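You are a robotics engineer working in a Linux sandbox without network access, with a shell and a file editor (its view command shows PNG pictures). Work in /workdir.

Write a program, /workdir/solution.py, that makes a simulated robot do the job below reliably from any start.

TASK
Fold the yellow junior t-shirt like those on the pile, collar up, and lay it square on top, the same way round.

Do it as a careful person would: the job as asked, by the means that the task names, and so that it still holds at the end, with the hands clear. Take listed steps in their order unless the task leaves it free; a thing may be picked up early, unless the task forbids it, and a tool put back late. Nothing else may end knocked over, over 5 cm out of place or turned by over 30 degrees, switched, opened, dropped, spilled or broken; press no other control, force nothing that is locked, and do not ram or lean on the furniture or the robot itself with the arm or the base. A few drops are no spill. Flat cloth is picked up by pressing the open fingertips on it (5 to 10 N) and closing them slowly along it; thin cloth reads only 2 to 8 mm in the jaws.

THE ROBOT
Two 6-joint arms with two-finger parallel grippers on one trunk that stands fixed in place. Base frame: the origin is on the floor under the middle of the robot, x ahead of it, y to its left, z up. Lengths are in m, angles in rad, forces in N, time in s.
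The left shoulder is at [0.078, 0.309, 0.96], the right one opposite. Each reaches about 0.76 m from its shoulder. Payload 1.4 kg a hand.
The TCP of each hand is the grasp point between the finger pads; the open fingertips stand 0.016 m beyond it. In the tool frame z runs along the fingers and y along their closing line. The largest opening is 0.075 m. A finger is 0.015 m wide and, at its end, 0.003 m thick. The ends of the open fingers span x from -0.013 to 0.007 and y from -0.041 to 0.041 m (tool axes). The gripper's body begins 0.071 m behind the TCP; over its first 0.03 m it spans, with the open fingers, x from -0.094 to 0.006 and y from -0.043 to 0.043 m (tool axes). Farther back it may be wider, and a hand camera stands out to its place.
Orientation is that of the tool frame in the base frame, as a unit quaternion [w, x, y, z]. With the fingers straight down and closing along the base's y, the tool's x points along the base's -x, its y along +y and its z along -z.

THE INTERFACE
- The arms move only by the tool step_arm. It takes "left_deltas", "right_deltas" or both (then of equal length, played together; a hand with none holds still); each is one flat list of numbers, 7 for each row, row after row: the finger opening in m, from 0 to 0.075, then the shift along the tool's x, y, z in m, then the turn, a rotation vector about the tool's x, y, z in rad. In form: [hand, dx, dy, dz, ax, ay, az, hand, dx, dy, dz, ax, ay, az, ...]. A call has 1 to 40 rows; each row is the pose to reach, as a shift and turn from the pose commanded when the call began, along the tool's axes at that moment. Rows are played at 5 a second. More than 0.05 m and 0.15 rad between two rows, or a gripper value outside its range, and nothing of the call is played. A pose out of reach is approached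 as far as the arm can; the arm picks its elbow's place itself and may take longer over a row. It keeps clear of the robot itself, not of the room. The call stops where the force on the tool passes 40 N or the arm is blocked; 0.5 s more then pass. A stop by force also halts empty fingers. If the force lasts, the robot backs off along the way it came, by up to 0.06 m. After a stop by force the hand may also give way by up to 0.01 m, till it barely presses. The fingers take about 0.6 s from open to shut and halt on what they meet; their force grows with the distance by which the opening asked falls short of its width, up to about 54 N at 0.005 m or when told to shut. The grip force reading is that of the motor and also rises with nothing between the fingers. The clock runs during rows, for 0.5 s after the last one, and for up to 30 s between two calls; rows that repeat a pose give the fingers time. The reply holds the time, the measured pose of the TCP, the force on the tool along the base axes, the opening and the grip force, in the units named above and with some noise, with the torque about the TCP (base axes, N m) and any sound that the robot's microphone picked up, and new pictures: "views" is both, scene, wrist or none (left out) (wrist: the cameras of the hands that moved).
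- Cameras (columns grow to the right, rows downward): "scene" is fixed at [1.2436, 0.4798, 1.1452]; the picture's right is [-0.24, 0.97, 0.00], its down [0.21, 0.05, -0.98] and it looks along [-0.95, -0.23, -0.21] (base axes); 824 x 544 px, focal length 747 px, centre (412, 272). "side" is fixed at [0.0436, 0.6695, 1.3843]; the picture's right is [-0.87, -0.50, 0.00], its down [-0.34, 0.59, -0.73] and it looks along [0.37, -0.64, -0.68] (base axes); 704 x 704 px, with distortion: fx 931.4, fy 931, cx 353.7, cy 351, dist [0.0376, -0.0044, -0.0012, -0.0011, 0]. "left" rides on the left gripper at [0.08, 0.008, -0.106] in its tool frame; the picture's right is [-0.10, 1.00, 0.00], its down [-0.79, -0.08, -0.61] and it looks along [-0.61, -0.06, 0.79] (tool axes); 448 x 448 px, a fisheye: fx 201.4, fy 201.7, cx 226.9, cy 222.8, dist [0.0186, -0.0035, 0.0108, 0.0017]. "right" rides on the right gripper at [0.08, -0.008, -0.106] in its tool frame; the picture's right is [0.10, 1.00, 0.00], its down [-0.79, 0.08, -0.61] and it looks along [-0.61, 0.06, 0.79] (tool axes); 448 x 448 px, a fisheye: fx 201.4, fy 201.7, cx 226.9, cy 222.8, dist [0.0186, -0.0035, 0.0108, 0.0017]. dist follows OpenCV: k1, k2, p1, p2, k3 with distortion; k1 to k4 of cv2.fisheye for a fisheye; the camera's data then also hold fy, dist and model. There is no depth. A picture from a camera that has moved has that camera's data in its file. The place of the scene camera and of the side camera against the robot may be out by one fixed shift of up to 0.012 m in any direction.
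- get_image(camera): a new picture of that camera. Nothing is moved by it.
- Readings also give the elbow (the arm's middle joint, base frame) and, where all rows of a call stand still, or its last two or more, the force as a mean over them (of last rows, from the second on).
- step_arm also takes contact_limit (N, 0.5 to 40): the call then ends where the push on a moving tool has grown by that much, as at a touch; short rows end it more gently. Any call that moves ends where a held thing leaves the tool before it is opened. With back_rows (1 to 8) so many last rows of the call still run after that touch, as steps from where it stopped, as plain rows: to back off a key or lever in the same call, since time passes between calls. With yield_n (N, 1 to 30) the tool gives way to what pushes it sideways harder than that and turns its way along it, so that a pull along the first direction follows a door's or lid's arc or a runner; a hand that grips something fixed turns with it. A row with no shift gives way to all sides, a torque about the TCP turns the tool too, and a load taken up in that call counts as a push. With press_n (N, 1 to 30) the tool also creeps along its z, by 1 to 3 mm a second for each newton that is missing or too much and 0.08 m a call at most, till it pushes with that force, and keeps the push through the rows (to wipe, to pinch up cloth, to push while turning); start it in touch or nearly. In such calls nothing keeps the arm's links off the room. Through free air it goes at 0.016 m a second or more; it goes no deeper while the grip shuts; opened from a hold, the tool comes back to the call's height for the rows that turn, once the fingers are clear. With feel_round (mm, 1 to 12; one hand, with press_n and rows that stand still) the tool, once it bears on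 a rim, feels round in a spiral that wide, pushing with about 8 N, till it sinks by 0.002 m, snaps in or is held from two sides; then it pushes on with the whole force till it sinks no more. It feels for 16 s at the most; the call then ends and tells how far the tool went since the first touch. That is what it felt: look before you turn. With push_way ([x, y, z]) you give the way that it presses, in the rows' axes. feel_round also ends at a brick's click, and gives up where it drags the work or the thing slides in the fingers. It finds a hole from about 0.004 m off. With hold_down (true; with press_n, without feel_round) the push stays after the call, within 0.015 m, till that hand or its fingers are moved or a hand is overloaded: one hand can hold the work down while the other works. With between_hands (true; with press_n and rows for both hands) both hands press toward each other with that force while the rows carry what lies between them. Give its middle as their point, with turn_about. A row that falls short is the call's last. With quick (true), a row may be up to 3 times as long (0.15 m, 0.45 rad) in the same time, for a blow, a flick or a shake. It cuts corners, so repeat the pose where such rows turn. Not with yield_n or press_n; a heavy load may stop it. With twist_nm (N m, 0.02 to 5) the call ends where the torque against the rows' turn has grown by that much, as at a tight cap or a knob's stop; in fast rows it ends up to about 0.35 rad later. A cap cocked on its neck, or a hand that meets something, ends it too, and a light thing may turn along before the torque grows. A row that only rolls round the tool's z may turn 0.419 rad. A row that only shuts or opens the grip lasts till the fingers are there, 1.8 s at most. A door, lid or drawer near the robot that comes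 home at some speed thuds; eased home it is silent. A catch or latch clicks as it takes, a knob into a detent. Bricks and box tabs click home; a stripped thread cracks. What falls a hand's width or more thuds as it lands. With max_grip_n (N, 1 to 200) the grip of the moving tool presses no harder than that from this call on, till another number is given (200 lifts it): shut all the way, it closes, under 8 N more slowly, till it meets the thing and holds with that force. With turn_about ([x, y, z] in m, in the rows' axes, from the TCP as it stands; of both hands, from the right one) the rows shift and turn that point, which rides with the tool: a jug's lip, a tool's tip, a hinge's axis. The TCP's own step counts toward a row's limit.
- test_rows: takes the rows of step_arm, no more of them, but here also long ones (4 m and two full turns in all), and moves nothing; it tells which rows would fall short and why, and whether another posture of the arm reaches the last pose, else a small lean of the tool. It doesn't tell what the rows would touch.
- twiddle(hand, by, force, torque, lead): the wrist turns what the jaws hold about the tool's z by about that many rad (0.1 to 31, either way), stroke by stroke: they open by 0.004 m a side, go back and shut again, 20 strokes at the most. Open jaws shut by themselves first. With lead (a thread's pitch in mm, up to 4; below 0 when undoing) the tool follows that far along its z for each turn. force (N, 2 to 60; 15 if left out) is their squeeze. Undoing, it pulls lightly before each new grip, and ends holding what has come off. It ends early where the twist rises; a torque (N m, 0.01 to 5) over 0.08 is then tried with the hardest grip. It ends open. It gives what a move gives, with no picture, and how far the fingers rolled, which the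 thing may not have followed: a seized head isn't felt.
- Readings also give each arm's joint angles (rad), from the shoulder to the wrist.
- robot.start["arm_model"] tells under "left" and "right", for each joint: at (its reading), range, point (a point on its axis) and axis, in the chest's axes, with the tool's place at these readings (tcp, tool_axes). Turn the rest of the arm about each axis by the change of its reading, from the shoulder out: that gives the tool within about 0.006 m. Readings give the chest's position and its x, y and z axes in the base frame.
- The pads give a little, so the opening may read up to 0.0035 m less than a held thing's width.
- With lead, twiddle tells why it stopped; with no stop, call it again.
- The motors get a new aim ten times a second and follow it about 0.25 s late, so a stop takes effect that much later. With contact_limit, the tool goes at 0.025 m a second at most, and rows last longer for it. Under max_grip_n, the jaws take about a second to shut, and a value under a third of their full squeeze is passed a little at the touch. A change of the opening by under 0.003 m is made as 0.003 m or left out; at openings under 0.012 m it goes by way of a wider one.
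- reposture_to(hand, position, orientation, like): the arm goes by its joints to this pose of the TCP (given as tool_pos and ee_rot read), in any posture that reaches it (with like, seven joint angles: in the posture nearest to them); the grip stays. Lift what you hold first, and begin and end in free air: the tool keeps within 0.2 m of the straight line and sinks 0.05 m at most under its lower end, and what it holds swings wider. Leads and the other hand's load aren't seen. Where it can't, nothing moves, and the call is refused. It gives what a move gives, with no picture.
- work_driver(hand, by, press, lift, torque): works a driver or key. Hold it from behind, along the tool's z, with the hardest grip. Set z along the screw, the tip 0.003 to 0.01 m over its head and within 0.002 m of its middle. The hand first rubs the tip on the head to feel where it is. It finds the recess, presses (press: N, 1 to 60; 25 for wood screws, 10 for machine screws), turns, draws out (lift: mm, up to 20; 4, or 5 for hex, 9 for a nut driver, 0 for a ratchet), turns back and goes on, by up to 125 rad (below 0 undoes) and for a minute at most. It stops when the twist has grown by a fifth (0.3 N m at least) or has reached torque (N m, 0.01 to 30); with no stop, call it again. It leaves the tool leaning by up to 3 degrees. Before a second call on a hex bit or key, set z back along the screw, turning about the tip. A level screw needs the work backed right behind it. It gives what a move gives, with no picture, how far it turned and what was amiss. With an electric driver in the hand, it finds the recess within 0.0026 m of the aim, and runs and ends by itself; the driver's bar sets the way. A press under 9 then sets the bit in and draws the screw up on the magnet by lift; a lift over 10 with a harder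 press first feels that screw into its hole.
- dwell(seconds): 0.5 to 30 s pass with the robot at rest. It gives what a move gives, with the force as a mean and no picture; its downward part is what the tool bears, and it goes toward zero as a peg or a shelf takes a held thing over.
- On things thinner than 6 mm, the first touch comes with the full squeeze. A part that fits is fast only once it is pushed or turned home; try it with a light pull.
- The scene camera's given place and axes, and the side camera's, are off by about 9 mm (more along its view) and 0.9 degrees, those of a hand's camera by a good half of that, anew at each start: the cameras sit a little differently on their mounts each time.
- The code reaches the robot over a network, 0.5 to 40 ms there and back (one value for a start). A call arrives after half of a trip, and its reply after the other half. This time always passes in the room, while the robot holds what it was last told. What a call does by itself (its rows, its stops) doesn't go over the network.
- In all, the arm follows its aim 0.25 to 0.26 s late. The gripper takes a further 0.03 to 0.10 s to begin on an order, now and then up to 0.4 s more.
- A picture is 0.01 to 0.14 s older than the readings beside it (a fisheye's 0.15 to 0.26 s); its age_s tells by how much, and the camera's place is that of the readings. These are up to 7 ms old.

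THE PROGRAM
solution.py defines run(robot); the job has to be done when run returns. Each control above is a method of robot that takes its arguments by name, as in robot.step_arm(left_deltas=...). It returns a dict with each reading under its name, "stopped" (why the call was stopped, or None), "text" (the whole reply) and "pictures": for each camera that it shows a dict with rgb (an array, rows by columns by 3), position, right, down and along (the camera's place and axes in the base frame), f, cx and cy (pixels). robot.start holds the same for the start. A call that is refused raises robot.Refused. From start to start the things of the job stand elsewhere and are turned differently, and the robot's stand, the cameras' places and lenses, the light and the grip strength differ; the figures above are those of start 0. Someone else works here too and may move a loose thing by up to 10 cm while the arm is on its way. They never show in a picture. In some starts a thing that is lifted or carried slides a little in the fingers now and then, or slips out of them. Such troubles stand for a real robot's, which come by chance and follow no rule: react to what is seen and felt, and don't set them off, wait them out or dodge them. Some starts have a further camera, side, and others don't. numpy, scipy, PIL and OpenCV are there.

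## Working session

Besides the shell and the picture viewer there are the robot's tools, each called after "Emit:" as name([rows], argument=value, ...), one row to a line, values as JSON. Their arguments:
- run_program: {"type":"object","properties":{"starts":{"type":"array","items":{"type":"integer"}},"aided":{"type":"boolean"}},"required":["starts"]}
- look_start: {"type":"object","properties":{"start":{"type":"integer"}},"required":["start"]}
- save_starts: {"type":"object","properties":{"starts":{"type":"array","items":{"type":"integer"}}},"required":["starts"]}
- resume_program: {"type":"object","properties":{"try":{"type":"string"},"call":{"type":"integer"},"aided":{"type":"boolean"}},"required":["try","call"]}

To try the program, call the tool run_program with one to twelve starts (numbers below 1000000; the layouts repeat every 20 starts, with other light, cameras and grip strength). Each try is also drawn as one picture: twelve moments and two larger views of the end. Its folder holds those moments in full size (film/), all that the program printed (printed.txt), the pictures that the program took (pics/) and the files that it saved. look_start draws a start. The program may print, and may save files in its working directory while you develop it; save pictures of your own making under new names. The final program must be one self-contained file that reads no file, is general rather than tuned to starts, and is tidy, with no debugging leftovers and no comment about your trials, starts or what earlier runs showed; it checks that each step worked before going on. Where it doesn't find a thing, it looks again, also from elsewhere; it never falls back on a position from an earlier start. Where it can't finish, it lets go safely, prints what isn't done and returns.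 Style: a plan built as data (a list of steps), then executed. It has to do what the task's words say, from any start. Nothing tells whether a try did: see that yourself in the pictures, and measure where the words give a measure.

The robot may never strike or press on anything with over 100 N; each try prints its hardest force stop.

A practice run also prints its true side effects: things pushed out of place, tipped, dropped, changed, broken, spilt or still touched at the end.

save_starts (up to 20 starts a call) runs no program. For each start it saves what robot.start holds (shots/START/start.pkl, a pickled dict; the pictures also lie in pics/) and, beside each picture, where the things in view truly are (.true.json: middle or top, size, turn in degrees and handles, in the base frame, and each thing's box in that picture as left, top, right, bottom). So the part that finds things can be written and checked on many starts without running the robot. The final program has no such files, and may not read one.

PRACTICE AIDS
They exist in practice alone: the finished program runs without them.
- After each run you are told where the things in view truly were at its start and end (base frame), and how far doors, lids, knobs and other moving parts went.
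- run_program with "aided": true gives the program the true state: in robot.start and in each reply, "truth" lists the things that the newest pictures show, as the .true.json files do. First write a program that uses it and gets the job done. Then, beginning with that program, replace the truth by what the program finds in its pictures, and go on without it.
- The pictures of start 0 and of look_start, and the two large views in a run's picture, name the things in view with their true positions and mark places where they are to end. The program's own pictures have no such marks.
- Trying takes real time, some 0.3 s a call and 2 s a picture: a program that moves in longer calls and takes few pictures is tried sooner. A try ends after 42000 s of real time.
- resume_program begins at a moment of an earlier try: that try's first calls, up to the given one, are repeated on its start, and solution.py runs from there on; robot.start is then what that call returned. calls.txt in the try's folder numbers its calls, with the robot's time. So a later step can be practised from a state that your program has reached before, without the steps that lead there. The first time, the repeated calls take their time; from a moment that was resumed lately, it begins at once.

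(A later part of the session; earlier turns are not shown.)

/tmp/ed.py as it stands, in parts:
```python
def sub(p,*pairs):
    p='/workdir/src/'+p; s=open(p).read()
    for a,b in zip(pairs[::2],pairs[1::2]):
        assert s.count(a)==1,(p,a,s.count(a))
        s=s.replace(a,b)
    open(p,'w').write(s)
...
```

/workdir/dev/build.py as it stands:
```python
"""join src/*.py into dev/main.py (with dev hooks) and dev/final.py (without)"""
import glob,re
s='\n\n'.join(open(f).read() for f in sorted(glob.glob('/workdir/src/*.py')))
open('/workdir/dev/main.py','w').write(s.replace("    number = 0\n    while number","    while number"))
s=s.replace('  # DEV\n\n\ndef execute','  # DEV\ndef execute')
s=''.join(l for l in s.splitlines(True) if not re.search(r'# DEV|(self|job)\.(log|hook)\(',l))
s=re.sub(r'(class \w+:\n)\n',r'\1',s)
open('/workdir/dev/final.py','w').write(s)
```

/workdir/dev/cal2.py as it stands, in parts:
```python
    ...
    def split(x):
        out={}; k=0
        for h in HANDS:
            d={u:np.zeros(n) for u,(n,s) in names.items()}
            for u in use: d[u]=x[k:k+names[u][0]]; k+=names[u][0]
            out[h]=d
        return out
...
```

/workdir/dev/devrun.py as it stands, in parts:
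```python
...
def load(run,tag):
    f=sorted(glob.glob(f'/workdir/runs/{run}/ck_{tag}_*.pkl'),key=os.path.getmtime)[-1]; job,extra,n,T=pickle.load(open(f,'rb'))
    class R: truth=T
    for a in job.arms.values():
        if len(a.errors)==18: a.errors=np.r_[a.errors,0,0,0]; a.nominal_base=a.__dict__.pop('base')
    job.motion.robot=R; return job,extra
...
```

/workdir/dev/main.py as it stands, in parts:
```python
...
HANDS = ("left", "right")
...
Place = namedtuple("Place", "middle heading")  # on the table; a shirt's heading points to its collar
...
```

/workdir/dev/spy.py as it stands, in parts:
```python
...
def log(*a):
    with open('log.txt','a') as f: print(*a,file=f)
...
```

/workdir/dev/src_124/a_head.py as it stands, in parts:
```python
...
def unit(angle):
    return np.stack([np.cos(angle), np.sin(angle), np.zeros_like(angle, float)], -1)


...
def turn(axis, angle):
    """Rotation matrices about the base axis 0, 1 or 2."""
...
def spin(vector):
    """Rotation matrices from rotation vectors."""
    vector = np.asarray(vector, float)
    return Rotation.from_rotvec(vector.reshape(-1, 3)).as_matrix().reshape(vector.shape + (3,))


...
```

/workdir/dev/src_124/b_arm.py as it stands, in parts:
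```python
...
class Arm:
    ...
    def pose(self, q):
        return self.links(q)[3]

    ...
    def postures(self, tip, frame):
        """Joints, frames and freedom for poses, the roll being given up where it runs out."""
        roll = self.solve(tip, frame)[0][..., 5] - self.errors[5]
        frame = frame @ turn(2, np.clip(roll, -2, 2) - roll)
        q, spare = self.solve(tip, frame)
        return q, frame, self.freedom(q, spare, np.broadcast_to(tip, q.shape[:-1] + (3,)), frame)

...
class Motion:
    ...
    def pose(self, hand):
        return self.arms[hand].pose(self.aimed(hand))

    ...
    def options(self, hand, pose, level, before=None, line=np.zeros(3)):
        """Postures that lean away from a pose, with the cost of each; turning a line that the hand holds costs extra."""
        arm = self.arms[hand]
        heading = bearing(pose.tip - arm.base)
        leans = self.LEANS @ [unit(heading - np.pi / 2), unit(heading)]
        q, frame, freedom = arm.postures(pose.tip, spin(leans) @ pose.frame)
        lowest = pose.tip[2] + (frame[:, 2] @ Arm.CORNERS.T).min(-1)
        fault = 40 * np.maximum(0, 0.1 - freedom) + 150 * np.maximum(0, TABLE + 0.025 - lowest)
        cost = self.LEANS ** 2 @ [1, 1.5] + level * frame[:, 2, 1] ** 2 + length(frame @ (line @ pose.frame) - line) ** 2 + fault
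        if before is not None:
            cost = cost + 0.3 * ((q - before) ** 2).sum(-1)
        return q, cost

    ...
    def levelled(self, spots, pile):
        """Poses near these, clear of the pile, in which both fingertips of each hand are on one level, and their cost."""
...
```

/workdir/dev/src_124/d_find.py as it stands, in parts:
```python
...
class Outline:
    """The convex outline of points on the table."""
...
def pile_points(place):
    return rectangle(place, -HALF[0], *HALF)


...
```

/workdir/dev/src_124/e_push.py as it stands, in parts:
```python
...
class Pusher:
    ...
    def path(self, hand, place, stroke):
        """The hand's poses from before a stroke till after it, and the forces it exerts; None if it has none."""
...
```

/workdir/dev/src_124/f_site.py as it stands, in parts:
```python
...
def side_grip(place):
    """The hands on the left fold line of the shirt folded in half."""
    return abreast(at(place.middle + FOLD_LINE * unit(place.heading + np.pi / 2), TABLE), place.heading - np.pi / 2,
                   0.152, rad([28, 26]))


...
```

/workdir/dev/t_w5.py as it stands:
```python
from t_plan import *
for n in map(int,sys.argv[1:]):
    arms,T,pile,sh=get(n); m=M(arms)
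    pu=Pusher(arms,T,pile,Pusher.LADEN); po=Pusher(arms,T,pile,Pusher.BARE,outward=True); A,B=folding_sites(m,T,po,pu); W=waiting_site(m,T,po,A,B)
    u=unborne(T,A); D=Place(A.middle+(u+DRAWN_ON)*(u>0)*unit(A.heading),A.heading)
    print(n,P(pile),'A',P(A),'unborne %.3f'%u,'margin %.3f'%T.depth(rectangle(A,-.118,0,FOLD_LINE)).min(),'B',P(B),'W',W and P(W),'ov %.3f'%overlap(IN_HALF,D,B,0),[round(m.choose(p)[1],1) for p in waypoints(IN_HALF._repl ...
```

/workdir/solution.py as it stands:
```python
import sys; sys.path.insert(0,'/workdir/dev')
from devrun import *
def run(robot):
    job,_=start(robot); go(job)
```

```bash
cd /workdir/runs; for s in 384 386 400; do grep -n -B8 -A3 "took \[0.00[0-9]*, 0.0\]" 124_start$s/log.txt | cut -c1-200; ls 124_start$s/pics | grep -B6 -A1 "_scene.png" | grep png | tr '\n' ' '; echo; done
```

```text
167-== CK print call 122 t=266.1
168-   flat Place(middle=array([0.557, 0.246, 0.   ]), heading=np.float64(-0.2758477341956994)) [-0.155  0.161] 1.0 0.136164
169-   take cost 0.05
170-  [123] step_arm t=270.2 real=3 rows=10 stop=None l:[0.475, 0.412, 0.91] F[-2, -1, 0] g0.032 r:[0.398, 0.142, 0.91] F[-7, -9, -2] g0.0317
171-  [124] step_arm t=272.2 real=2 rows=7 stop=None l:[0.482, 0.414, 0.794] F[0, -1, 1] g0.032 r:[0.399, 0.147, 0.79] F[-5, -6, 1] g0.0317
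172-  [125] step_arm t=273.3 real=8 rows=3 stop=None l:[0.48, 0.414, 0.759] F[0, 0, 3] g0.032 r:[0.401, 0.15, 0.767] F[3, 3, 4] g0.0317
173-  [126] step_arm t=274.1 real=12 rows=1 stop=None l:[0.48, 0.414, 0.758] F[-2, -1, 6] g0.032
174-  [127] step_arm t=277.6 real=49 rows=10 stop=None l:[0.476, 0.414, 0.757] F[1, 0, 12] g0.0025 r:[0.395, 0.15, 0.763] F[1, 2, 12] g0.0
175:   took [0.0025, 0.0]
176-  truth open 0.90 hem [[0.308, 0.479, 0.742], [0.229, 0.184, 0.742]] sleeves [[0.519, 0.076, 0.741], [0.596, 0.423, 0.741]] neck [0.654, 0.222, 0.742] corners [[0.308, 0.479, 0.742], [0.221, 0.179
177-  [131] step_arm t=278.9 real=19 rows=3 stop=None l:[0.477, 0.414, 0.759] F[2, 0, 2] g0.0023 r:[0.395, 0.151, 0.767] F[2, 3, 0] g0.0
178->> SETBACK Setback('a hand got too little cloth or too much')
000_left.png 000_right.png 000_scene.png 014_right.png 016_left.png 016_right.png 031_scene.png 042_right.png 043_left.png 043_right.png 054_scene.png 148_right.png 155_left.png 156_right.png 157_scene.png 159_scene.png 164_right.png 165_left.png 165_right.png 175_scene.png 185_right.png 186_left.png 186_right.png 193_scene.png 
174-== CK print call 128 t=290.4
175-   flat Place(middle=array([0.554, 0.232, 0.   ]), heading=np.float64(-0.2642273500003721)) [-0.16   0.164] 1.0 0.136608
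176-   take cost 0.06
177-  [129] step_arm t=294.1 real=2 rows=9 stop=None l:[0.471, 0.401, 0.909] F[-8, -2, -2] g0.032 r:[0.4, 0.118, 0.907] F[-7, -8, -4] g0.0323
178-  [130] step_arm t=296.1 real=1 rows=7 stop=None l:[0.475, 0.403, 0.792] F[-1, -1, 1] g0.032 r:[0.4, 0.121, 0.791] F[-1, -1, 1] g0.0323
179-  [131] step_arm t=297.4 real=10 rows=4 stop=None l:[0.474, 0.403, 0.759] F[-1, 0, 4] g0.0323 r:[0.4, 0.123, 0.763] F[2, 2, 6] g0.0323
180-  [132] step_arm t=298.1 real=12 rows=1 stop=None l:[0.475, 0.403, 0.758] F[-1, 0, 6] g0.0323
181-  [133] step_arm t=301.7 real=51 rows=10 stop=None l:[0.472, 0.403, 0.757] F[1, 1, 12] g0.0032 r:[0.395, 0.123, 0.76] F[-3, -2, 12] g0.0
182:   took [0.0032, 0.0]
183-  truth open 0.91 hem [[0.308, 0.469, 0.742], [0.228, 0.174, 0.742]] sleeves [[0.513, 0.004, 0.745], [0.581, 0.414, 0.741]] neck [0.652, 0.217, 0.742] corners [[0.308, 0.469, 0.742], [0.221, 0.171
184-  [137] step_arm t=303.0 real=18 rows=3 stop=None l:[0.473, 0.403, 0.76] F[0, 0, 3] g0.0032 r:[0.396, 0.124, 0.762] F[4, 4, 2] g0.0
185->> SETBACK Setback('a hand got too little cloth or too much')
000_left.png 000_right.png 000_scene.png 014_right.png 016_left.png 016_right.png 032_scene.png 039_right.png 041_left.png 041_right.png 051_scene.png 155_right.png 162_left.png 163_right.png 164_scene.png 166_scene.png 171_right.png 172_left.png 172_right.png 181_scene.png 191_right.png 192_left.png 192_right.png 199_scene.png 
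197-== CK print call 134 t=300.7
198-   flat Place(middle=array([0.548, 0.255, 0.   ]), heading=np.float64(-0.23875384148320056)) [-0.153  0.168] 1.0 0.12986
199-   take cost 0.06
200-  [135] step_arm t=304.2 real=3 rows=9 stop=None l:[0.46, 0.414, 0.908] F[-6, -3, -2] g0.032 r:[0.394, 0.141, 0.911] F[1, 2, 1] g0.0321
201-  [136] step_arm t=306.1 real=2 rows=7 stop=None l:[0.467, 0.416, 0.793] F[-2, 0, 1] g0.032 r:[0.393, 0.141, 0.788] F[-5, -5, 0] g0.0321
202-  [137] step_arm t=307.5 real=12 rows=4 stop=None l:[0.465, 0.416, 0.759] F[0, 0, 6] g0.032 r:[0.393, 0.144, 0.762] F[0, -2, 5] g0.0321
203-  [138] step_arm t=308.2 real=14 rows=1 stop=None l:[0.465, 0.417, 0.758] F[-1, 0, 8] g0.032
204-  [139] step_arm t=311.7 real=59 rows=10 stop=None l:[0.463, 0.416, 0.758] F[3, -1, 11] g0.0032 r:[0.388, 0.144, 0.759] F[-1, -2, 12] g0.0
205:   took [0.0032, 0.0]
206-  truth open 0.85 hem [[0.294, 0.451, 0.742], [0.227, 0.18, 0.727]] sleeves [[0.514, 0.063, 0.741], [0.555, 0.411, 0.741]] neck [0.642, 0.245, 0.742] corners [[0.291, 0.457, 0.75], [0.218, 0.174, 
207-  [143] step_arm t=313.0 real=17 rows=3 stop=None l:[0.464, 0.415, 0.76] F[-1, 0, 2] g0.0032 r:[0.389, 0.145, 0.762] F[3, 4, 3] g0.0
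208->> SETBACK Setback('a hand got too little cloth or too much')
000_left.png 000_right.png 000_scene.png 108_right.png 110_left.png 110_right.png 135_scene.png 141_right.png 142_left.png 142_right.png 152_scene.png 161_right.png 168_left.png 169_right.png 170_scene.png 172_scene.png 177_right.png 178_left.png 178_right.png 187_scene.png 414_right.png 415_left.png 415_right.png 416_scene.png 510_right.png 511_left.png 511_right.png 520_scene.png 529_right.png 530_left.png 530_right.png 537_scene.png 544_right.png 545_left.png 545_right.png 554_scene.png 826_right.png 827_left.png 827_right.png 834_scene.png 
```

```bash
cd /workdir/dev; cat > /tmp/e1.py <<'EOF'
from ed import *
sub('b_arm.py','''        q, frame, freedom = arm.postures(pose.tip, spin(leans) @ pose.frame)
''','''        q, frame, freedom = arm.postures(pose.tip, spin(leans) @ pose.frame)
        if level:  # the leans lie too far apart to put both fingertips on one level
            slant = np.arctan(frame[:, 2, 1] / frame[:, 2, 2])
            q, frame, freedom = arm.postures(pose.tip, frame @ turn(0, -np.clip(slant, -0.08, 0.08)))
''')
EOF
cat > t_side.py <<'EOF'
from devrun import *
import re
for run in sys.argv[1:]:
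  for d in sorted(glob.glob(f'/workdir/runs/{int(run):03d}_start*')):
    r=os.path.basename(d); T=open(d+'/log.txt').read()
    if 'CK laid' not in T: continue
    l=[x for x in T.split('\n') if x.startswith('   half')][-1]; x,y,hd=map(float,re.search(r'array\(\[\s*([-\d.]+)\s*,\s*([-\d.]+)\s*,.*?float64\(([-\d.e]+)',l).groups())
    edge=float(re.findall(r'edge ([-\d.]+) aside',T)[-1]); job,_=load(r,'print'); m=job.motion
    held=Place(np.array([x,y,0])+(edge+.085)*unit(hd),hd)
    sp,c=m.levelled(side_grip(held),Outline(pile_points(job.pile))); out=[]
    for k,h in enumerate(HANDS):
        F=turn(2,hd-np.pi/2).T@sp[h].frame; z=F[:,2]
        out.append('%s lean %3.0f tilt %3.0f ytilt %4.1f ytw %3.0f'%(h[0],np.degrees(np.arcsin(z[1]))*(2*k-1),np.degrees(np.arctan2(z[0],-z[2])),np.degrees(np.arcsin(F[2,1])),np.degrees(np.arcsin(F[1,1]))))
    print(r,' | '.join(out),'cost %.2f'%c,re.findall(r'took (.*)',T)[-1])
EOF
python3 t_side.py 124 111; PYTHONPATH=.:$PYTHONPATH python3 /tmp/e1.py && python3 build.py; echo; python3 t_side.py 124 111; python3 t_half.py 124 | grep right
```

```text
124_start384 l lean  28 tilt   0 ytilt -0.2 ytw   0 | r lean  26 tilt   0 ytilt -0.0 ytw   0 cost 0.00 [0.0072, 0.005]
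124_start386 l lean  28 tilt   0 ytilt -0.4 ytw   1 | r lean  26 tilt  -0 ytilt -0.0 ytw   0 cost 0.00 [0.0067, 0.0045]
124_start400 l lean  23 tilt  11 ytilt  6.8 ytw   9 | r lean  26 tilt   0 ytilt  0.0 ytw   0 cost 0.21 [0.007, 0.0058]
124_start401 l lean  28 tilt  -0 ytilt -0.0 ytw  -0 | r lean  26 tilt   0 ytilt  0.0 ytw   0 cost 0.00 [0.0063, 0.0062]
124_start404 l lean  28 tilt   0 ytilt -1.7 ytw   3 | r lean  26 tilt   0 ytilt -0.0 ytw   0 cost 0.01 [0.0062, 0.0059]
124_start405 l lean  28 tilt   0 ytilt  0.0 ytw  -0 | r lean  26 tilt   0 ytilt  0.0 ytw   0 cost 0.00 [0.0064, 0.0062]
124_start406 l lean  28 tilt   0 ytilt -0.3 ytw   1 | r lean  26 tilt   0 ytilt  0.0 ytw   0 cost 0.00 [0.006, 0.0058]
124_start409 l lean  28 tilt   0 ytilt -0.1 ytw   0 | r lean  26 tilt   0 ytilt -0.0 ytw   0 cost 0.00 [0.0064, 0.0059]
124_start410 l lean  28 tilt  -0 ytilt  0.0 ytw  -0 | r lean  26 tilt  -0 ytilt -0.0 ytw  -0 cost 0.00 [0.0061, 0.0059]
124_start417 l lean  28 tilt   0 ytilt -1.5 ytw   3 | r lean  26 tilt   0 ytilt  0.0 ytw  -0 cost 0.01 [0.0067, 0.0063]
124_start418 l lean  28 tilt   0 ytilt  0.0 ytw   0 | r lean  26 tilt   0 ytilt -0.0 ytw   0 cost 0.00 [0.006, 0.006]
124_start419 l lean  28 tilt   0 ytilt  0.0 ytw   0 | r lean  26 tilt   0 ytilt -0.0 ytw   0 cost 0.00 [0.0067, 0.0062]
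111_start420 l lean   8 tilt   1 ytilt -0.9 ytw  11 | r lean  38 tilt  -1 ytilt  1.4 ytw  -0 cost 0.21 [0.0067, 0.0067]
111_start426 l lean  34 tilt   7 ytilt -2.3 ytw  13 | r lean  10 tilt   1 ytilt -0.7 ytw  -0 cost 0.13 [0.0112, 0.0055]
111_start429 l lean  28 tilt   0 ytilt  0.0 ytw   0 | r lean  30 tilt   1 ytilt -0.8 ytw   0 cost 0.01 [0.0065, 0.0057]
111_start430 l lean  28 tilt   0 ytilt  0.0 ytw   0 | r lean  26 tilt  -0 ytilt -0.0 ytw  -0 cost 0.00 [0.0068, 0.0062]
111_start437 l lean  28 tilt   0 ytilt  0.0 ytw   0 | r lean  26 tilt   0 ytilt  0.0 ytw   0 cost 0.00 [0.0067, 0.0062]
111_start439 l lean  28 tilt   0 ytilt  0.0 ytw   0 | r lean  26 tilt  -0 ytilt  0.0 ytw  -0 cost 0.00 [0.0056, 0.006]
111_start440 l lean  22 tilt  10 ytilt  5.2 ytw  12 | r lean  26 tilt   0 ytilt -0.0 ytw   0 cost 0.14 [0.0064, 0.005]
111_start446 l lean  35 tilt   6 ytilt  0.2 ytw   8 | r lean  14 tilt  -1 ytilt  1.0 ytw   0 cost 0.08 [0.0089, 0.0067]
111_start460 l lean  23 tilt   6 ytilt -1.0 ytw  17 | r lean  26 tilt   0 ytilt -0.0 ytw   0 cost 0.02 [0.0075, 0.0062]

124_start384 l lean  28 tilt   0 ytilt  0.0 ytw   0 | r lean  26 tilt   0 ytilt -0.0 ytw   0 cost 0.00 [0.0072, 0.005]
124_start386 l lean  28 tilt   0 ytilt  0.0 ytw   1 | r lean  26 tilt  -0 ytilt -0.0 ytw   0 cost 0.00 [0.0067, 0.0045]
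124_start400 l lean   8 tilt   0 ytilt  0.0 ytw   1 | r lean  38 tilt  -0 ytilt -0.0 ytw  -1 cost 0.20 [0.007, 0.0058]
124_start401 l lean  28 tilt  -0 ytilt -0.0 ytw  -0 | r lean  26 tilt   0 ytilt  0.0 ytw   0 cost 0.00 [0.0063, 0.0062]
124_start404 l lean  28 tilt   2 ytilt  0.0 ytw   4 | r lean  26 tilt   0 ytilt -0.0 ytw   0 cost 0.00 [0.0062, 0.0059]
124_start405 l lean  28 tilt   0 ytilt  0.0 ytw  -0 | r lean  26 tilt   0 ytilt  0.0 ytw   0 cost 0.00 [0.0064, 0.0062]
124_start406 l lean  28 tilt   0 ytilt  0.0 ytw   1 | r lean  26 tilt   0 ytilt  0.0 ytw   0 cost 0.00 [0.006, 0.0058]
124_start409 l lean  28 tilt   0 ytilt  0.0 ytw   0 | r lean  26 tilt   0 ytilt -0.0 ytw   0 cost 0.00 [0.0064, 0.0059]
124_start410 l lean  28 tilt  -0 ytilt  0.0 ytw  -0 | r lean  26 tilt  -0 ytilt -0.0 ytw  -0 cost 0.00 [0.0061, 0.0059]
124_start417 l lean  28 tilt   2 ytilt  0.0 ytw   4 | r lean  26 tilt   0 ytilt  0.0 ytw  -0 cost 0.00 [0.0067, 0.0063]
124_start418 l lean  28 tilt   0 ytilt  0.0 ytw   0 | r lean  26 tilt   0 ytilt -0.0 ytw   0 cost 0.00 [0.006, 0.006]
124_start419 l lean  28 tilt   0 ytilt  0.0 ytw   0 | r lean  26 tilt   0 ytilt -0.0 ytw   0 cost 0.00 [0.0067, 0.0062]
111_start420 l lean   9 tilt   2 ytilt  0.0 ytw  11 | r lean  34 tilt   0 ytilt  0.0 ytw   1 cost 0.16 [0.0067, 0.0067]
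111_start426 l lean  33 tilt  10 ytilt  0.0 ytw  14 | r lean  14 tilt  -0 ytilt -0.0 ytw  -0 cost 0.08 [0.0112, 0.0055]
111_start429 l lean  28 tilt   0 ytilt  0.0 ytw   0 | r lean  30 tilt  -0 ytilt  0.0 ytw  -0 cost 0.00 [0.0065, 0.0057]
111_start430 l lean  28 tilt   0 ytilt  0.0 ytw   0 | r lean  26 tilt  -0 ytilt -0.0 ytw  -0 cost 0.00 [0.0068, 0.0062]
111_start437 l lean  28 tilt   0 ytilt  0.0 ytw   0 | r lean  26 tilt   0 ytilt  0.0 ytw   0 cost 0.00 [0.0067, 0.0062]
111_start439 l lean  28 tilt   0 ytilt  0.0 ytw   0 | r lean  26 tilt  -0 ytilt  0.0 ytw  -0 cost 0.00 [0.0056, 0.006]
111_start440 l lean  12 tilt   1 ytilt -0.4 ytw   5 | r lean  34 tilt  -0 ytilt -0.0 ytw  -0 cost 0.14 [0.0064, 0.005]
111_start446 l lean  28 tilt   0 ytilt  0.0 ytw   1 | r lean  23 tilt  -3 ytilt  4.1 ytw   2 cost 0.09 [0.0089, 0.0067]
111_start460 l lean  24 tilt   8 ytilt -0.6 ytw  19 | r lean  26 tilt   0 ytilt -0.0 ytw   0 cost 0.01 [0.0075, 0.0062]
right 0.0 124_start384 lean  17 tilt  -0 ytilt  0.0 ytw  -1 r 0.56 q [ 52  74  41  49   7 -22] hd -16 w 0.316
right 0.0 124_start386 lean  17 tilt  -0 ytilt -0.0 ytw  -1 r 0.55 q [ 51  70  48  46   7 -24] hd -15 w 0.324
right 0.0 124_start400 lean  17 tilt  -0 ytilt -0.0 ytw  -1 r 0.55 q [ 53  72  45  47   7 -23] hd -14 w 0.321
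right 0.0014 124_start384 lean  18 tilt  -0 ytilt  0.0 ytw  -1 r 0.55 q [ 53  72  45  46   6 -20] hd -17 w 0.321
right 0.0019 124_start386 lean  17 tilt  -0 ytilt -0.0 ytw  -1 r 0.54 q [ 51  69  50  45   7 -23] hd -16 w 0.323
right 0.0019 124_start406 lean  18 tilt  -0 ytilt -0.0 ytw  -1 r 0.56 q [ 53  73  42  49   6 -20] hd -17 w 0.318
right 0.002 124_start400 lean  17 tilt  -0 ytilt -0.0 ytw  -1 r 0.56 q [ 53  75  39  50   6 -20] hd -16 w 0.324
right 0.002 124_start409 lean  10 tilt   0 ytilt -0.0 ytw   0 r 0.47 q [ 38  58  73  43   8 -51] hd -1 w 0.316
right 0.0021 124_start410 lean  10 tilt   0 ytilt -0.0 ytw   0 r 0.48 q [ 38  59  69  45   8 -49] hd -2 w 0.318
right 0.0022 124_start404 lean  17 tilt  -0 ytilt -0.0 ytw  -1 r 0.55 q [ 52  73  43  48   7 -22] hd -15 w 0.323
right 0.0024 124_start400 lean  17 tilt  -0 ytilt -0.0 ytw  -1 r 0.55 q [ 54  71  46  46   6 -21] hd -15 w 0.317
right 0.0026 124_start401 lean  10 tilt   0 ytilt -0.0 ytw  -0 r 0.47 q [ 39  59  71  44   8 -51] hd 0 w 0.308
right 0.0029 124_start419 lean  10 tilt  -0 ytilt -0.0 ytw  -0 r 0.50 q [ 41  66  57  50   8 -50] hd 2 w 0.319
right 0.003 124_start417 lean  10 tilt   0 ytilt -0.0 ytw   0 r 0.51 q [ 42  67  54  53   7 -48] hd 0 w 0.314
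right 0.0031 124_start405 lean  10 tilt   0 ytilt -0.0 ytw   0 r 0.50 q [ 41  66  57  51   7 -48] hd -0 w 0.315
right 0.0032 124_start418 lean  21 tilt   0 ytilt -0.0 ytw   0 r 0.56 q [ 45  72  45  48  15 -44] hd 2 w 0.311
```

```bash
cd /workdir/dev; rm -f ../v/s.png; C=5 python3 laid.py hR 320 124_start386 124_start419 124_start418 124_start400; grep -h "bulges\|pat \[" ../runs/124_start{386,419,418,400}/log.txt | cut -c1-200
```

```text
   bulges [array([ 19., -26.]), array([-52., -67.]), array([ 21., -71.]), array([-78.,  70.]), array([18., 21.]), array([49., 76.])]
    pat [('right', np.float64(0.01321296163082708))]
    pat [('right', np.float64(0.014709414361167905))]
    pat [('right', np.float64(0.016696687936515464))]
    pat [('right', np.float64(0.011374924473755765))]
    pat [('right', np.float64(0.011504332916965843))]
   bulges [array([ 17., -30.])]
    pat [('right', np.float64(0.012951260451210533))]
   bulges [array([ 24., -44.]), array([40., 74.]), array([ 9., -1.])]
    pat [('right', np.float64(0.014655957037105094))]
    pat [('right', np.float64(0.013792583159713767))]
    pat [('right', np.float64(0.012917170386233967))]
   bulges [array([ 37., -67.])]
    pat [('right', np.float64(0.014833638662155257))]
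   bulges [array([46., 76.]), array([-0., 82.]), array([-45.,  77.]), array([-90.,  69.]), array([-78., -57.]), array([77., 43.])]
    pat [('right', np.float64(0.013242624272095549))]
    pat [('right', np.float64(0.008396587562989666))]
    pat [('right', np.float64(0.009614935649246092))]
    pat [('right', np.float64(0.010491413099641966))]
    pat [('right', np.float64(0.015261551206822155))]
   bulges [array([46., 62.])]
    pat [('right', np.float64(0.015606629650622095))]
   bulges [array([30., 82.]), array([-61.,  82.]), array([-15.,  79.]), array([ 25., -38.]), array([-74., -78.]), array([  8., -80.]), array([11.,  8.]), array([ 54., -73.])]
    pat [('left', np.float64(0.013727849677368842))]
    pat [('left', np.float64(0.014356440819622951))]
    pat [('left', np.float64(0.014231857545466853))]
    pat [('left', np.float64(0.014452102710904913))]
    pat [('left', np.float64(0.015922299170235354))]
   bulges [array([-24., -65.]), array([ 23., -78.]), array([-73., -58.])]
    pat [('left', np.float64(0.014458954449695027))]
    pat [('left', np.float64(0.014120537195008276))]
    pat [('left', np.float64(0.013131853212618338))]
```

View /workdir/v/s.png

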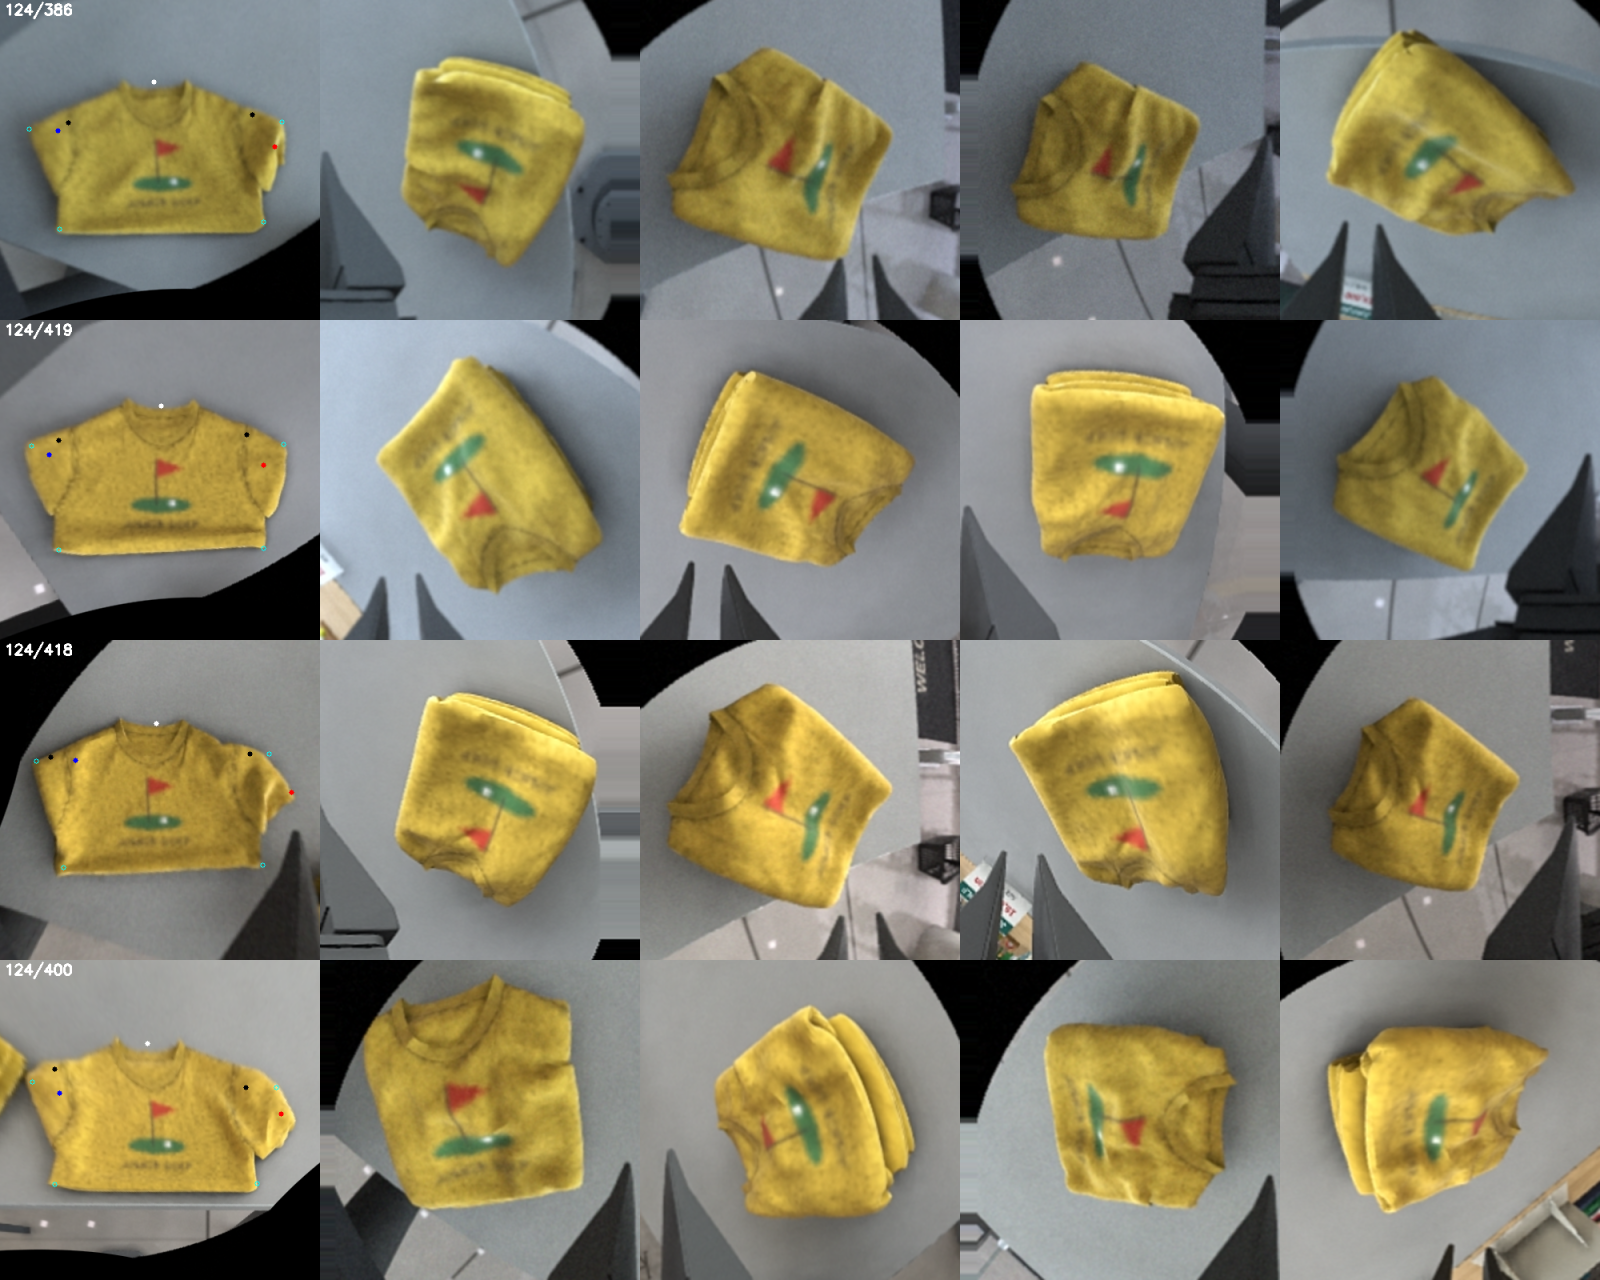

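```bash
cd /workdir/dev; python3 build.py; cp final.py final_125.py; cp final.py ../solution.py; cp -r ../src src_125; python3 -m pyflakes ../solution.py 2>&1 | head; grep -n "DEV\|\.log\|\.hook\|trace\|open(\|pickle" ../solution.py; wc -l ../solution.py; awk 'length>135' ../solution.py | wc -l; tail -50 ../solution.py; (python3 t_w5.py 0 4 6 > /tmp/s1.txt &  python3 t_w5.py 5 14 18 > /tmp/s2.txt; wait); cat /tmp/s1.txt /tmp/s2.txt | sort -n | cut -c1-110
```

```text
python3.13: No module named pyflakes
658:        tone = np.log(red / green)
849:    logs = plot.seen(views, [np.log(view.rgb.mean(-1) + 8) for view in views], TABLE)
919:    shades = [np.log(view.rgb[..., :2].mean(-1) + 8) for view in views]
1806 ../solution.py
0

    def return_pile(self):
        if self.home:
            self.find_pile()
            self.push_pile(self.way_back)
            self.check_pile(self.home, 0.04)


# ---------------------------------------------------------------- the plan

Step = namedtuple("Step", "name action tries")
PLAN = [
    Step("find the pile and the loose shirt", Job.survey, 3),
    Step("make room to spread the shirt", Job.room_to_spread, 3),
    Step("open the shirt out", Job.open_out, 4),
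    Step("spread the shirt flat", Job.spread, 4),
    Step("make room to fold it", Job.room_to_fold, 3),
    Step("fold the shirt in half", Job.fold_in_half, 4),
    Step("have all of it on the table", Job.draw_onto_table, 2),
    Step("have the pile where both hands reach it", Job.fetch_pile, 3),
    Step("fold its sides under and lay it on the pile", Job.fold_onto_pile, 4),
    Step("pat the folded shirt even", Job.pat_down, 2),
    Step("slide the pile back to its place", Job.return_pile, 3),
]
ANEW, TIDY_UP = 1, len(PLAN) - 1  # the steps to go on with when the shirt is crumpled, and when a step is given up


def run(robot):
    job = Job(robot)
    failures, undone = dict.fromkeys(PLAN, 0), []
    number = 0
    while number < len(PLAN):
        step = PLAN[number]
        job.failures = failures[step]
        try:
            step.action(job)
            number += 1
        except (Setback, robot.Refused) as setback:
            print(f"Could not {step.name}: {setback}")
            failures[step] += 1
            if failures[step] == step.tries:
                undone += PLAN[number:max(TIDY_UP, number + 1)]
                number = max(TIDY_UP, number + 1)
            elif isinstance(setback, Crumpled):
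                number = ANEW
            try:
                job.free_hands()
            except (Setback, robot.Refused) as trouble:
                print(f"Could not lay the shirt down: {trouble}")
    print("Not done: " + "; ".join(step.name for step in undone) if undone else "The shirt lies folded on the pile.")
0 (0.54 0.17 55) A (0.56 0.00 45) unborne 0.034 margin -0.034 B (0.39 0.32 100) W (0.38 0.66 14) ov 0.000 [np.
4 (0.69 -0.09 50) A (0.41 0.16 65) unborne 0.000 margin 0.051 B (0.58 -0.16 100) W None ov 0.000 [np.float64(1
5 (0.47 -0.35 12) A (0.51 0.04 55) unborne 0.000 margin 0.100 B (0.40 -0.26 59) W None ov 0.000 [np.float64(1.
6 (0.69 0.01 31) A (0.41 0.14 65) unborne 0.000 margin 0.029 B (0.58 -0.16 100) W None ov 0.000 [np.float64(1.
14 (0.29 -0.42 13) A (0.49 0.06 55) unborne 0.000 margin 0.166 B (0.40 -0.28 80) W None ov 0.000 [np.float64(1
18 (0.64 -0.13 71) A (0.41 0.14 65) unborne 0.000 margin 0.069 B (0.58 -0.18 100) W None ov 0.000 [np.float64(
```

Emit:
run_program(starts=[340,341,342,343,344,345,346,347,348,349,350,351])

```text
start 340: the program ran to its end; ended at 992 s after 523 calls; force stops 0; side effects: none; picture: runs/125_start340/film.png
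truly, at the start (base frame, m): yellow junior t-shirt middle [0.365, 0.343, 0.77], its own corners (two of the hem, then the upper outer ends) [[0.351, 0.309, 0.742], [0.389, 0.337, 0.742], [0.456, 0.342, 0.741], [0.277, 0.381, 0.741]], the middle of its top edge [0.379, 0.406, 0.741], 21% lying open; folded yellow t-shirt middle [0.538, 0.168, 0.792], turned -35.0 degrees; folded yellow t-shirt middle [0.534, 0.172, 0.771], turned -33.0 degrees; folded yellow t-shirt middle [0.542, 0.174, 0.75], turned -36.0 degrees
truly, at the end (base frame, m): yellow junior t-shirt middle [0.546, 0.151, 0.811], its own corners (two of the hem, then the upper outer ends) [[0.569, 0.236, 0.805], [0.617, 0.178, 0.804], [0.554, 0.168, 0.804], [0.585, 0.156, 0.81]], the middle of its top edge [0.621, 0.246, 0.8], 32% lying open; folded yellow t-shirt middle [0.54, 0.159, 0.792], turned -39.0 degrees; folded yellow t-shirt middle [0.54, 0.164, 0.771], turned -37.0 degrees; folded yellow t-shirt middle [0.536, 0.164, 0.75], turned -32.0 degrees
The shirt lies folded on the pile.

start 341: the program ran to its end; ended at 490 s after 196 calls; force stops 0; side effects: none; picture: runs/125_start341/film.png
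truly, at the start (base frame, m): yellow junior t-shirt middle [0.387, -0.19, 0.77], its own corners (two of the hem, then the upper outer ends) [[0.351, -0.183, 0.742], [0.386, -0.215, 0.742], [0.403, -0.28, 0.741], [0.408, -0.097, 0.741]], the middle of its top edge [0.452, -0.192, 0.741], 21% lying open; folded yellow t-shirt middle [0.47, -0.466, 0.792], turned -83.0 degrees; folded yellow t-shirt middle [0.471, -0.461, 0.771], turned -82.0 degrees; folded yellow t-shirt middle [0.478, -0.468, 0.75], turned -85.0 degrees
truly, at the end (base frame, m): yellow junior t-shirt middle [0.454, -0.463, 0.813], its own corners (two of the hem, then the upper outer ends) [[0.532, -0.424, 0.808], [0.519, -0.479, 0.804], [0.463, -0.447, 0.803], [0.506, -0.425, 0.813]], the middle of its top edge [0.574, -0.457, 0.804], 31% lying open; folded yellow t-shirt middle [0.462, -0.465, 0.792], turned -90.0 degrees; folded yellow t-shirt middle [0.463, -0.465, 0.771], turned -90.0 degrees; folded yellow t-shirt middle [0.463, -0.468, 0.75], turned -90.0 degrees; junior price sign middle [0.85, -0.62, 0.805], turned -90.0 degrees
The shirt lies folded on the pile.

start 342: the program ran to its end; ended at 482 s after 198 calls; force stops 0; side effects: none; picture: runs/125_start342/film.png
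truly, at the start (base frame, m): yellow junior t-shirt middle [0.389, 0.029, 0.77], its own corners (two of the hem, then the upper outer ends) [[0.353, 0.024, 0.742], [0.397, 0.006, 0.742], [0.436, -0.049, 0.741], [0.376, 0.124, 0.741]], the middle of its top edge [0.451, 0.051, 0.741], 20% lying open; folded yellow t-shirt middle [0.436, -0.319, 0.792], turned -114.0 degrees; folded yellow t-shirt middle [0.433, -0.317, 0.771], turned -113.0 degrees; folded yellow t-shirt middle [0.436, -0.323, 0.75], turned -115.0 degrees
truly, at the end (base frame, m): yellow junior t-shirt middle [0.429, -0.311, 0.813], its own corners (two of the hem, then the upper outer ends) [[0.509, -0.318, 0.804], [0.482, -0.373, 0.809], [0.476, -0.308, 0.803], [0.44, -0.348, 0.812]], the middle of its top edge [0.538, -0.363, 0.8], 32% lying open; folded yellow t-shirt middle [0.435, -0.309, 0.792], turned -116.0 degrees; folded yellow t-shirt middle [0.432, -0.305, 0.771], turned -115.0 degrees; folded yellow t-shirt middle [0.436, -0.311, 0.75], turned -115.0 degrees
The shirt lies folded on the pile.

start 343: the program ran to its end; ended at 480 s after 214 calls; force stops 0; side effects: none; picture: runs/125_start343/film.png
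truly, at the start (base frame, m): yellow junior t-shirt middle [0.59, -0.16, 0.77], its own corners (two of the hem, then the upper outer ends) [[0.555, -0.171, 0.742], [0.601, -0.181, 0.742], [0.648, -0.231, 0.741], [0.563, -0.068, 0.741]], the middle of its top edge [0.648, -0.13, 0.741], 21% lying open; folded yellow t-shirt middle [0.514, -0.533, 0.792], turned -102.0 degrees; folded yellow t-shirt middle [0.512, -0.54, 0.771], turned -101.0 degrees
truly, at the end (base frame, m): yellow junior t-shirt middle [0.54, -0.533, 0.813], its own corners (two of the hem, then the upper outer ends) [[0.626, -0.539, 0.804], [0.605, -0.576, 0.806], [0.573, -0.53, 0.803], [0.538, -0.581, 0.814]], the middle of its top edge [0.653, -0.55, 0.796], 29% lying open; folded yellow t-shirt middle [0.535, -0.53, 0.792], turned -104.0 degrees; folded yellow t-shirt middle [0.533, -0.538, 0.771], turned -103.0 degrees; folded yellow t-shirt middle [0.535, -0.542, 0.75], turned -103.0 degrees
Could not make room to fold it: a move ended early (stopped in row 6 (right hand): the arm was blocked; the commanded pose is now the measured one)
The shirt lies folded on the pile.

start 344: the program ran to its end; ended at 449 s after 188 calls; force stops 0; side effects: none; picture: runs/125_start344/film.png
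truly, at the start (base frame, m): yellow junior t-shirt middle [0.45, 0.074, 0.77], its own corners (two of the hem, then the upper outer ends) [[0.423, 0.049, 0.742], [0.469, 0.059, 0.742], [0.532, 0.033, 0.741], [0.387, 0.146, 0.741]], the middle of its top edge [0.49, 0.125, 0.741], 20% lying open
truly, at the end (base frame, m): yellow junior t-shirt middle [0.68, -0.101, 0.814], its own corners (two of the hem, then the upper outer ends) [[0.705, -0.028, 0.816], [0.734, -0.072, 0.811], [0.675, -0.067, 0.803], [0.727, -0.097, 0.814]], the middle of its top edge [0.765, -0.005, 0.791], 32% lying open; folded yellow t-shirt middle [0.678, -0.095, 0.792], turned -42.0 degrees; folded yellow t-shirt middle [0.679, -0.092, 0.771], turned -41.0 degrees; folded yellow t-shirt middle [0.686, -0.093, 0.75], turned -42.0 degrees
The shirt lies folded on the pile.

start 345: the program ran to its end; ended at 409 s after 149 calls; force stops 0; side effects: none; picture: runs/125_start345/film.png
truly, at the start (base frame, m): yellow junior t-shirt middle [0.426, -0.106, 0.77], its own corners (two of the hem, then the upper outer ends) [[0.39, -0.107, 0.742], [0.432, -0.129, 0.742], [0.464, -0.189, 0.741], [0.423, -0.01, 0.741]], the middle of its top edge [0.49, -0.091, 0.741], 21% lying open; folded yellow t-shirt middle [0.467, -0.351, 0.792], turned -78.0 degrees; folded yellow t-shirt middle [0.467, -0.347, 0.771], turned -77.0 degrees; folded yellow t-shirt middle [0.475, -0.35, 0.75], turned -80.0 degrees
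truly, at the end (base frame, m): yellow junior t-shirt middle [0.46, -0.355, 0.813], its own corners (two of the hem, then the upper outer ends) [[0.528, -0.311, 0.808], [0.533, -0.373, 0.804], [0.466, -0.346, 0.803], [0.501, -0.384, 0.812]], the middle of its top edge [0.583, -0.339, 0.795], 31% lying open; folded yellow t-shirt middle [0.458, -0.353, 0.792], turned -84.0 degrees; folded yellow t-shirt middle [0.459, -0.348, 0.771], turned -83.0 degrees; folded yellow t-shirt middle [0.464, -0.351, 0.75], turned -83.0 degrees
The shirt lies folded on the pile.

start 346: the program ran to its end; ended at 537 s after 253 calls; force stops 0; side effects: none; picture: runs/125_start346/film.png
truly, at the start (base frame, m): yellow junior t-shirt middle [0.441, 0.092, 0.77], its own corners (two of the hem, then the upper outer ends) [[0.41, 0.074, 0.742], [0.457, 0.073, 0.742], [0.513, 0.035, 0.741], [0.395, 0.176, 0.741]], the middle of its top edge [0.491, 0.134, 0.741], 21% lying open
truly, at the end (base frame, m): yellow junior t-shirt middle [0.677, 0.011, 0.813], its own corners (two of the hem, then the upper outer ends) [[0.695, 0.105, 0.816], [0.735, 0.014, 0.805], [0.66, 0.023, 0.803], [0.73, 0.024, 0.81]], the middle of its top edge [0.786, 0.066, 0.804], 32% lying open; folded yellow t-shirt middle [0.685, 0.02, 0.792], turned -61.0 degrees; folded yellow t-shirt middle [0.688, 0.016, 0.771], turned -60.0 degrees; folded yellow t-shirt middle [0.692, 0.013, 0.75], turned -60.0 degrees
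The shirt lies folded on the pile.

start 347: the program ran to its end; ended at 502 s after 233 calls; force stops 0; side effects: none; picture: runs/125_start347/film.png
truly, at the start (base frame, m): yellow junior t-shirt middle [0.558, 0.028, 0.77], its own corners (two of the hem, then the upper outer ends) [[0.527, 0.009, 0.742], [0.574, 0.01, 0.742], [0.632, -0.026, 0.741], [0.509, 0.11, 0.741]], the middle of its top edge [0.606, 0.072, 0.741], 20% lying open; folded yellow t-shirt middle [0.557, -0.33, 0.792], turned -103.0 degrees; folded yellow t-shirt middle [0.555, -0.336, 0.771], turned -102.0 degrees; folded yellow t-shirt middle [0.559, -0.341, 0.75], turned -105.0 degrees
truly, at the end (base frame, m): yellow junior t-shirt middle [0.558, -0.331, 0.813], its own corners (two of the hem, then the upper outer ends) [[0.646, -0.322, 0.805], [0.622, -0.381, 0.804], [0.574, -0.313, 0.803], [0.593, -0.371, 0.812]], the middle of its top edge [0.678, -0.36, 0.804], 32% lying open; folded yellow t-shirt middle [0.571, -0.33, 0.792], turned -103.0 degrees; folded yellow t-shirt middle [0.57, -0.337, 0.771], turned -102.0 degrees; folded yellow t-shirt middle [0.572, -0.34, 0.75], turned -100.0 degrees
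The shirt lies folded on the pile.

start 348: the program ran to its end; ended at 502 s after 212 calls; force stops 0; side effects: none; picture: runs/125_start348/film.png
truly, at the start (base frame, m): yellow junior t-shirt middle [0.572, -0.162, 0.77], its own corners (two of the hem, then the upper outer ends) [[0.536, -0.16, 0.742], [0.575, -0.186, 0.742], [0.602, -0.248, 0.741], [0.578, -0.066, 0.741]], the middle of its top edge [0.637, -0.153, 0.741], 21% lying open; folded yellow t-shirt middle [0.553, -0.465, 0.792], turned -115.0 degrees; folded yellow t-shirt middle [0.55, -0.461, 0.771], turned -114.0 degrees; folded yellow t-shirt middle [0.553, -0.468, 0.75], turned -117.0 degrees
truly, at the end (base frame, m): yellow junior t-shirt middle [0.558, -0.478, 0.813], its own corners (two of the hem, then the upper outer ends) [[0.639, -0.493, 0.804], [0.601, -0.544, 0.812], [0.582, -0.477, 0.803], [0.568, -0.525, 0.814]], the middle of its top edge [0.667, -0.531, 0.804], 32% lying open; folded yellow t-shirt middle [0.567, -0.479, 0.792], turned -118.0 degrees; folded yellow t-shirt middle [0.565, -0.474, 0.771], turned -117.0 degrees; folded yellow t-shirt middle [0.567, -0.479, 0.75], turned -117.0 degrees
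The shirt lies folded on the pile.

start 349: the program ran to its end; ended at 399 s after 160 calls; force stops 0; side effects: none; picture: runs/125_start349/film.png
truly, at the start (base frame, m): yellow junior t-shirt middle [0.399, -0.022, 0.77], its own corners (two of the hem, then the upper outer ends) [[0.367, -0.041, 0.742], [0.415, -0.041, 0.742], [0.471, -0.079, 0.741], [0.352, 0.061, 0.741]], the middle of its top edge [0.449, 0.019, 0.741], 21% lying open; folded yellow t-shirt middle [0.393, -0.268, 0.792], turned -77.0 degrees; folded yellow t-shirt middle [0.393, -0.265, 0.771], turned -76.0 degrees; folded yellow t-shirt middle [0.4, -0.268, 0.75], turned -78.0 degrees
truly, at the end (base frame, m): yellow junior t-shirt middle [0.388, -0.27, 0.813], its own corners (two of the hem, then the upper outer ends) [[0.448, -0.222, 0.809], [0.458, -0.283, 0.809], [0.426, -0.246, 0.803], [0.416, -0.295, 0.813]], the middle of its top edge [0.506, -0.219, 0.797], 33% lying open; folded yellow t-shirt middle [0.387, -0.265, 0.792], turned -75.0 degrees; folded yellow t-shirt middle [0.387, -0.263, 0.771], turned -74.0 degrees; folded yellow t-shirt middle [0.394, -0.264, 0.75], turned -76.0 degrees
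The shirt lies folded on the pile.

start 350: the program ran to its end; ended at 427 s after 179 calls; force stops 0; side effects: none; picture: runs/125_start350/film.png
truly, at the start (base frame, m): yellow junior t-shirt middle [0.37, -0.038, 0.77], its own corners (two of the hem, then the upper outer ends) [[0.334, -0.039, 0.742], [0.374, -0.062, 0.742], [0.405, -0.123, 0.741], [0.371, 0.057, 0.741]], the middle of its top edge [0.434, -0.027, 0.741], 20% lying open; folded yellow t-shirt middle [0.43, -0.311, 0.792], turned -92.0 degrees; folded yellow t-shirt middle [0.429, -0.311, 0.771], turned -91.0 degrees; folded yellow t-shirt middle [0.434, -0.319, 0.75], turned -93.0 degrees
truly, at the end (base frame, m): yellow junior t-shirt middle [0.428, -0.316, 0.813], its own corners (two of the hem, then the upper outer ends) [[0.527, -0.272, 0.807], [0.489, -0.341, 0.809], [0.469, -0.316, 0.809], [0.446, -0.355, 0.813]], the middle of its top edge [0.549, -0.312, 0.804], 31% lying open; folded yellow t-shirt middle [0.433, -0.31, 0.792], turned -97.0 degrees; folded yellow t-shirt middle [0.432, -0.315, 0.771], turned -96.0 degrees; folded yellow t-shirt middle [0.436, -0.319, 0.75], turned -96.0 degrees
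The shirt lies folded on the pile.

start 351: the program ran to its end; ended at 494 s after 219 calls; force stops 0; side effects: none; picture: runs/125_start351/film.png
truly, at the start (base frame, m): yellow junior t-shirt middle [0.518, -0.159, 0.77], its own corners (two of the hem, then the upper outer ends) [[0.483, -0.168, 0.742], [0.528, -0.18, 0.742], [0.573, -0.231, 0.741], [0.493, -0.066, 0.741]], the middle of its top edge [0.577, -0.13, 0.741], 21% lying open; folded yellow t-shirt middle [0.543, -0.444, 0.792], turned -59.0 degrees; folded yellow t-shirt middle [0.541, -0.449, 0.771], turned -58.0 degrees; folded yellow t-shirt middle [0.549, -0.45, 0.75], turned -61.0 degrees
truly, at the end (base frame, m): yellow junior t-shirt middle [0.533, -0.466, 0.813], its own corners (two of the hem, then the upper outer ends) [[0.604, -0.395, 0.804], [0.592, -0.453, 0.81], [0.56, -0.441, 0.803], [0.568, -0.491, 0.812]], the middle of its top edge [0.638, -0.397, 0.805], 32% lying open; folded yellow t-shirt middle [0.539, -0.452, 0.792], turned -65.0 degrees; folded yellow t-shirt middle [0.538, -0.457, 0.771], turned -65.0 degrees; folded yellow t-shirt middle [0.544, -0.455, 0.75], turned -62.0 degrees; junior price sign middle [0.95, -0.57, 0.805], turned -90.0 degrees
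The shirt lies folded on the pile.
```

```bash
cd /workdir/dev; rm -f ../v/s.png; python3 judge.py 400 125
```

```text
(no output)
```

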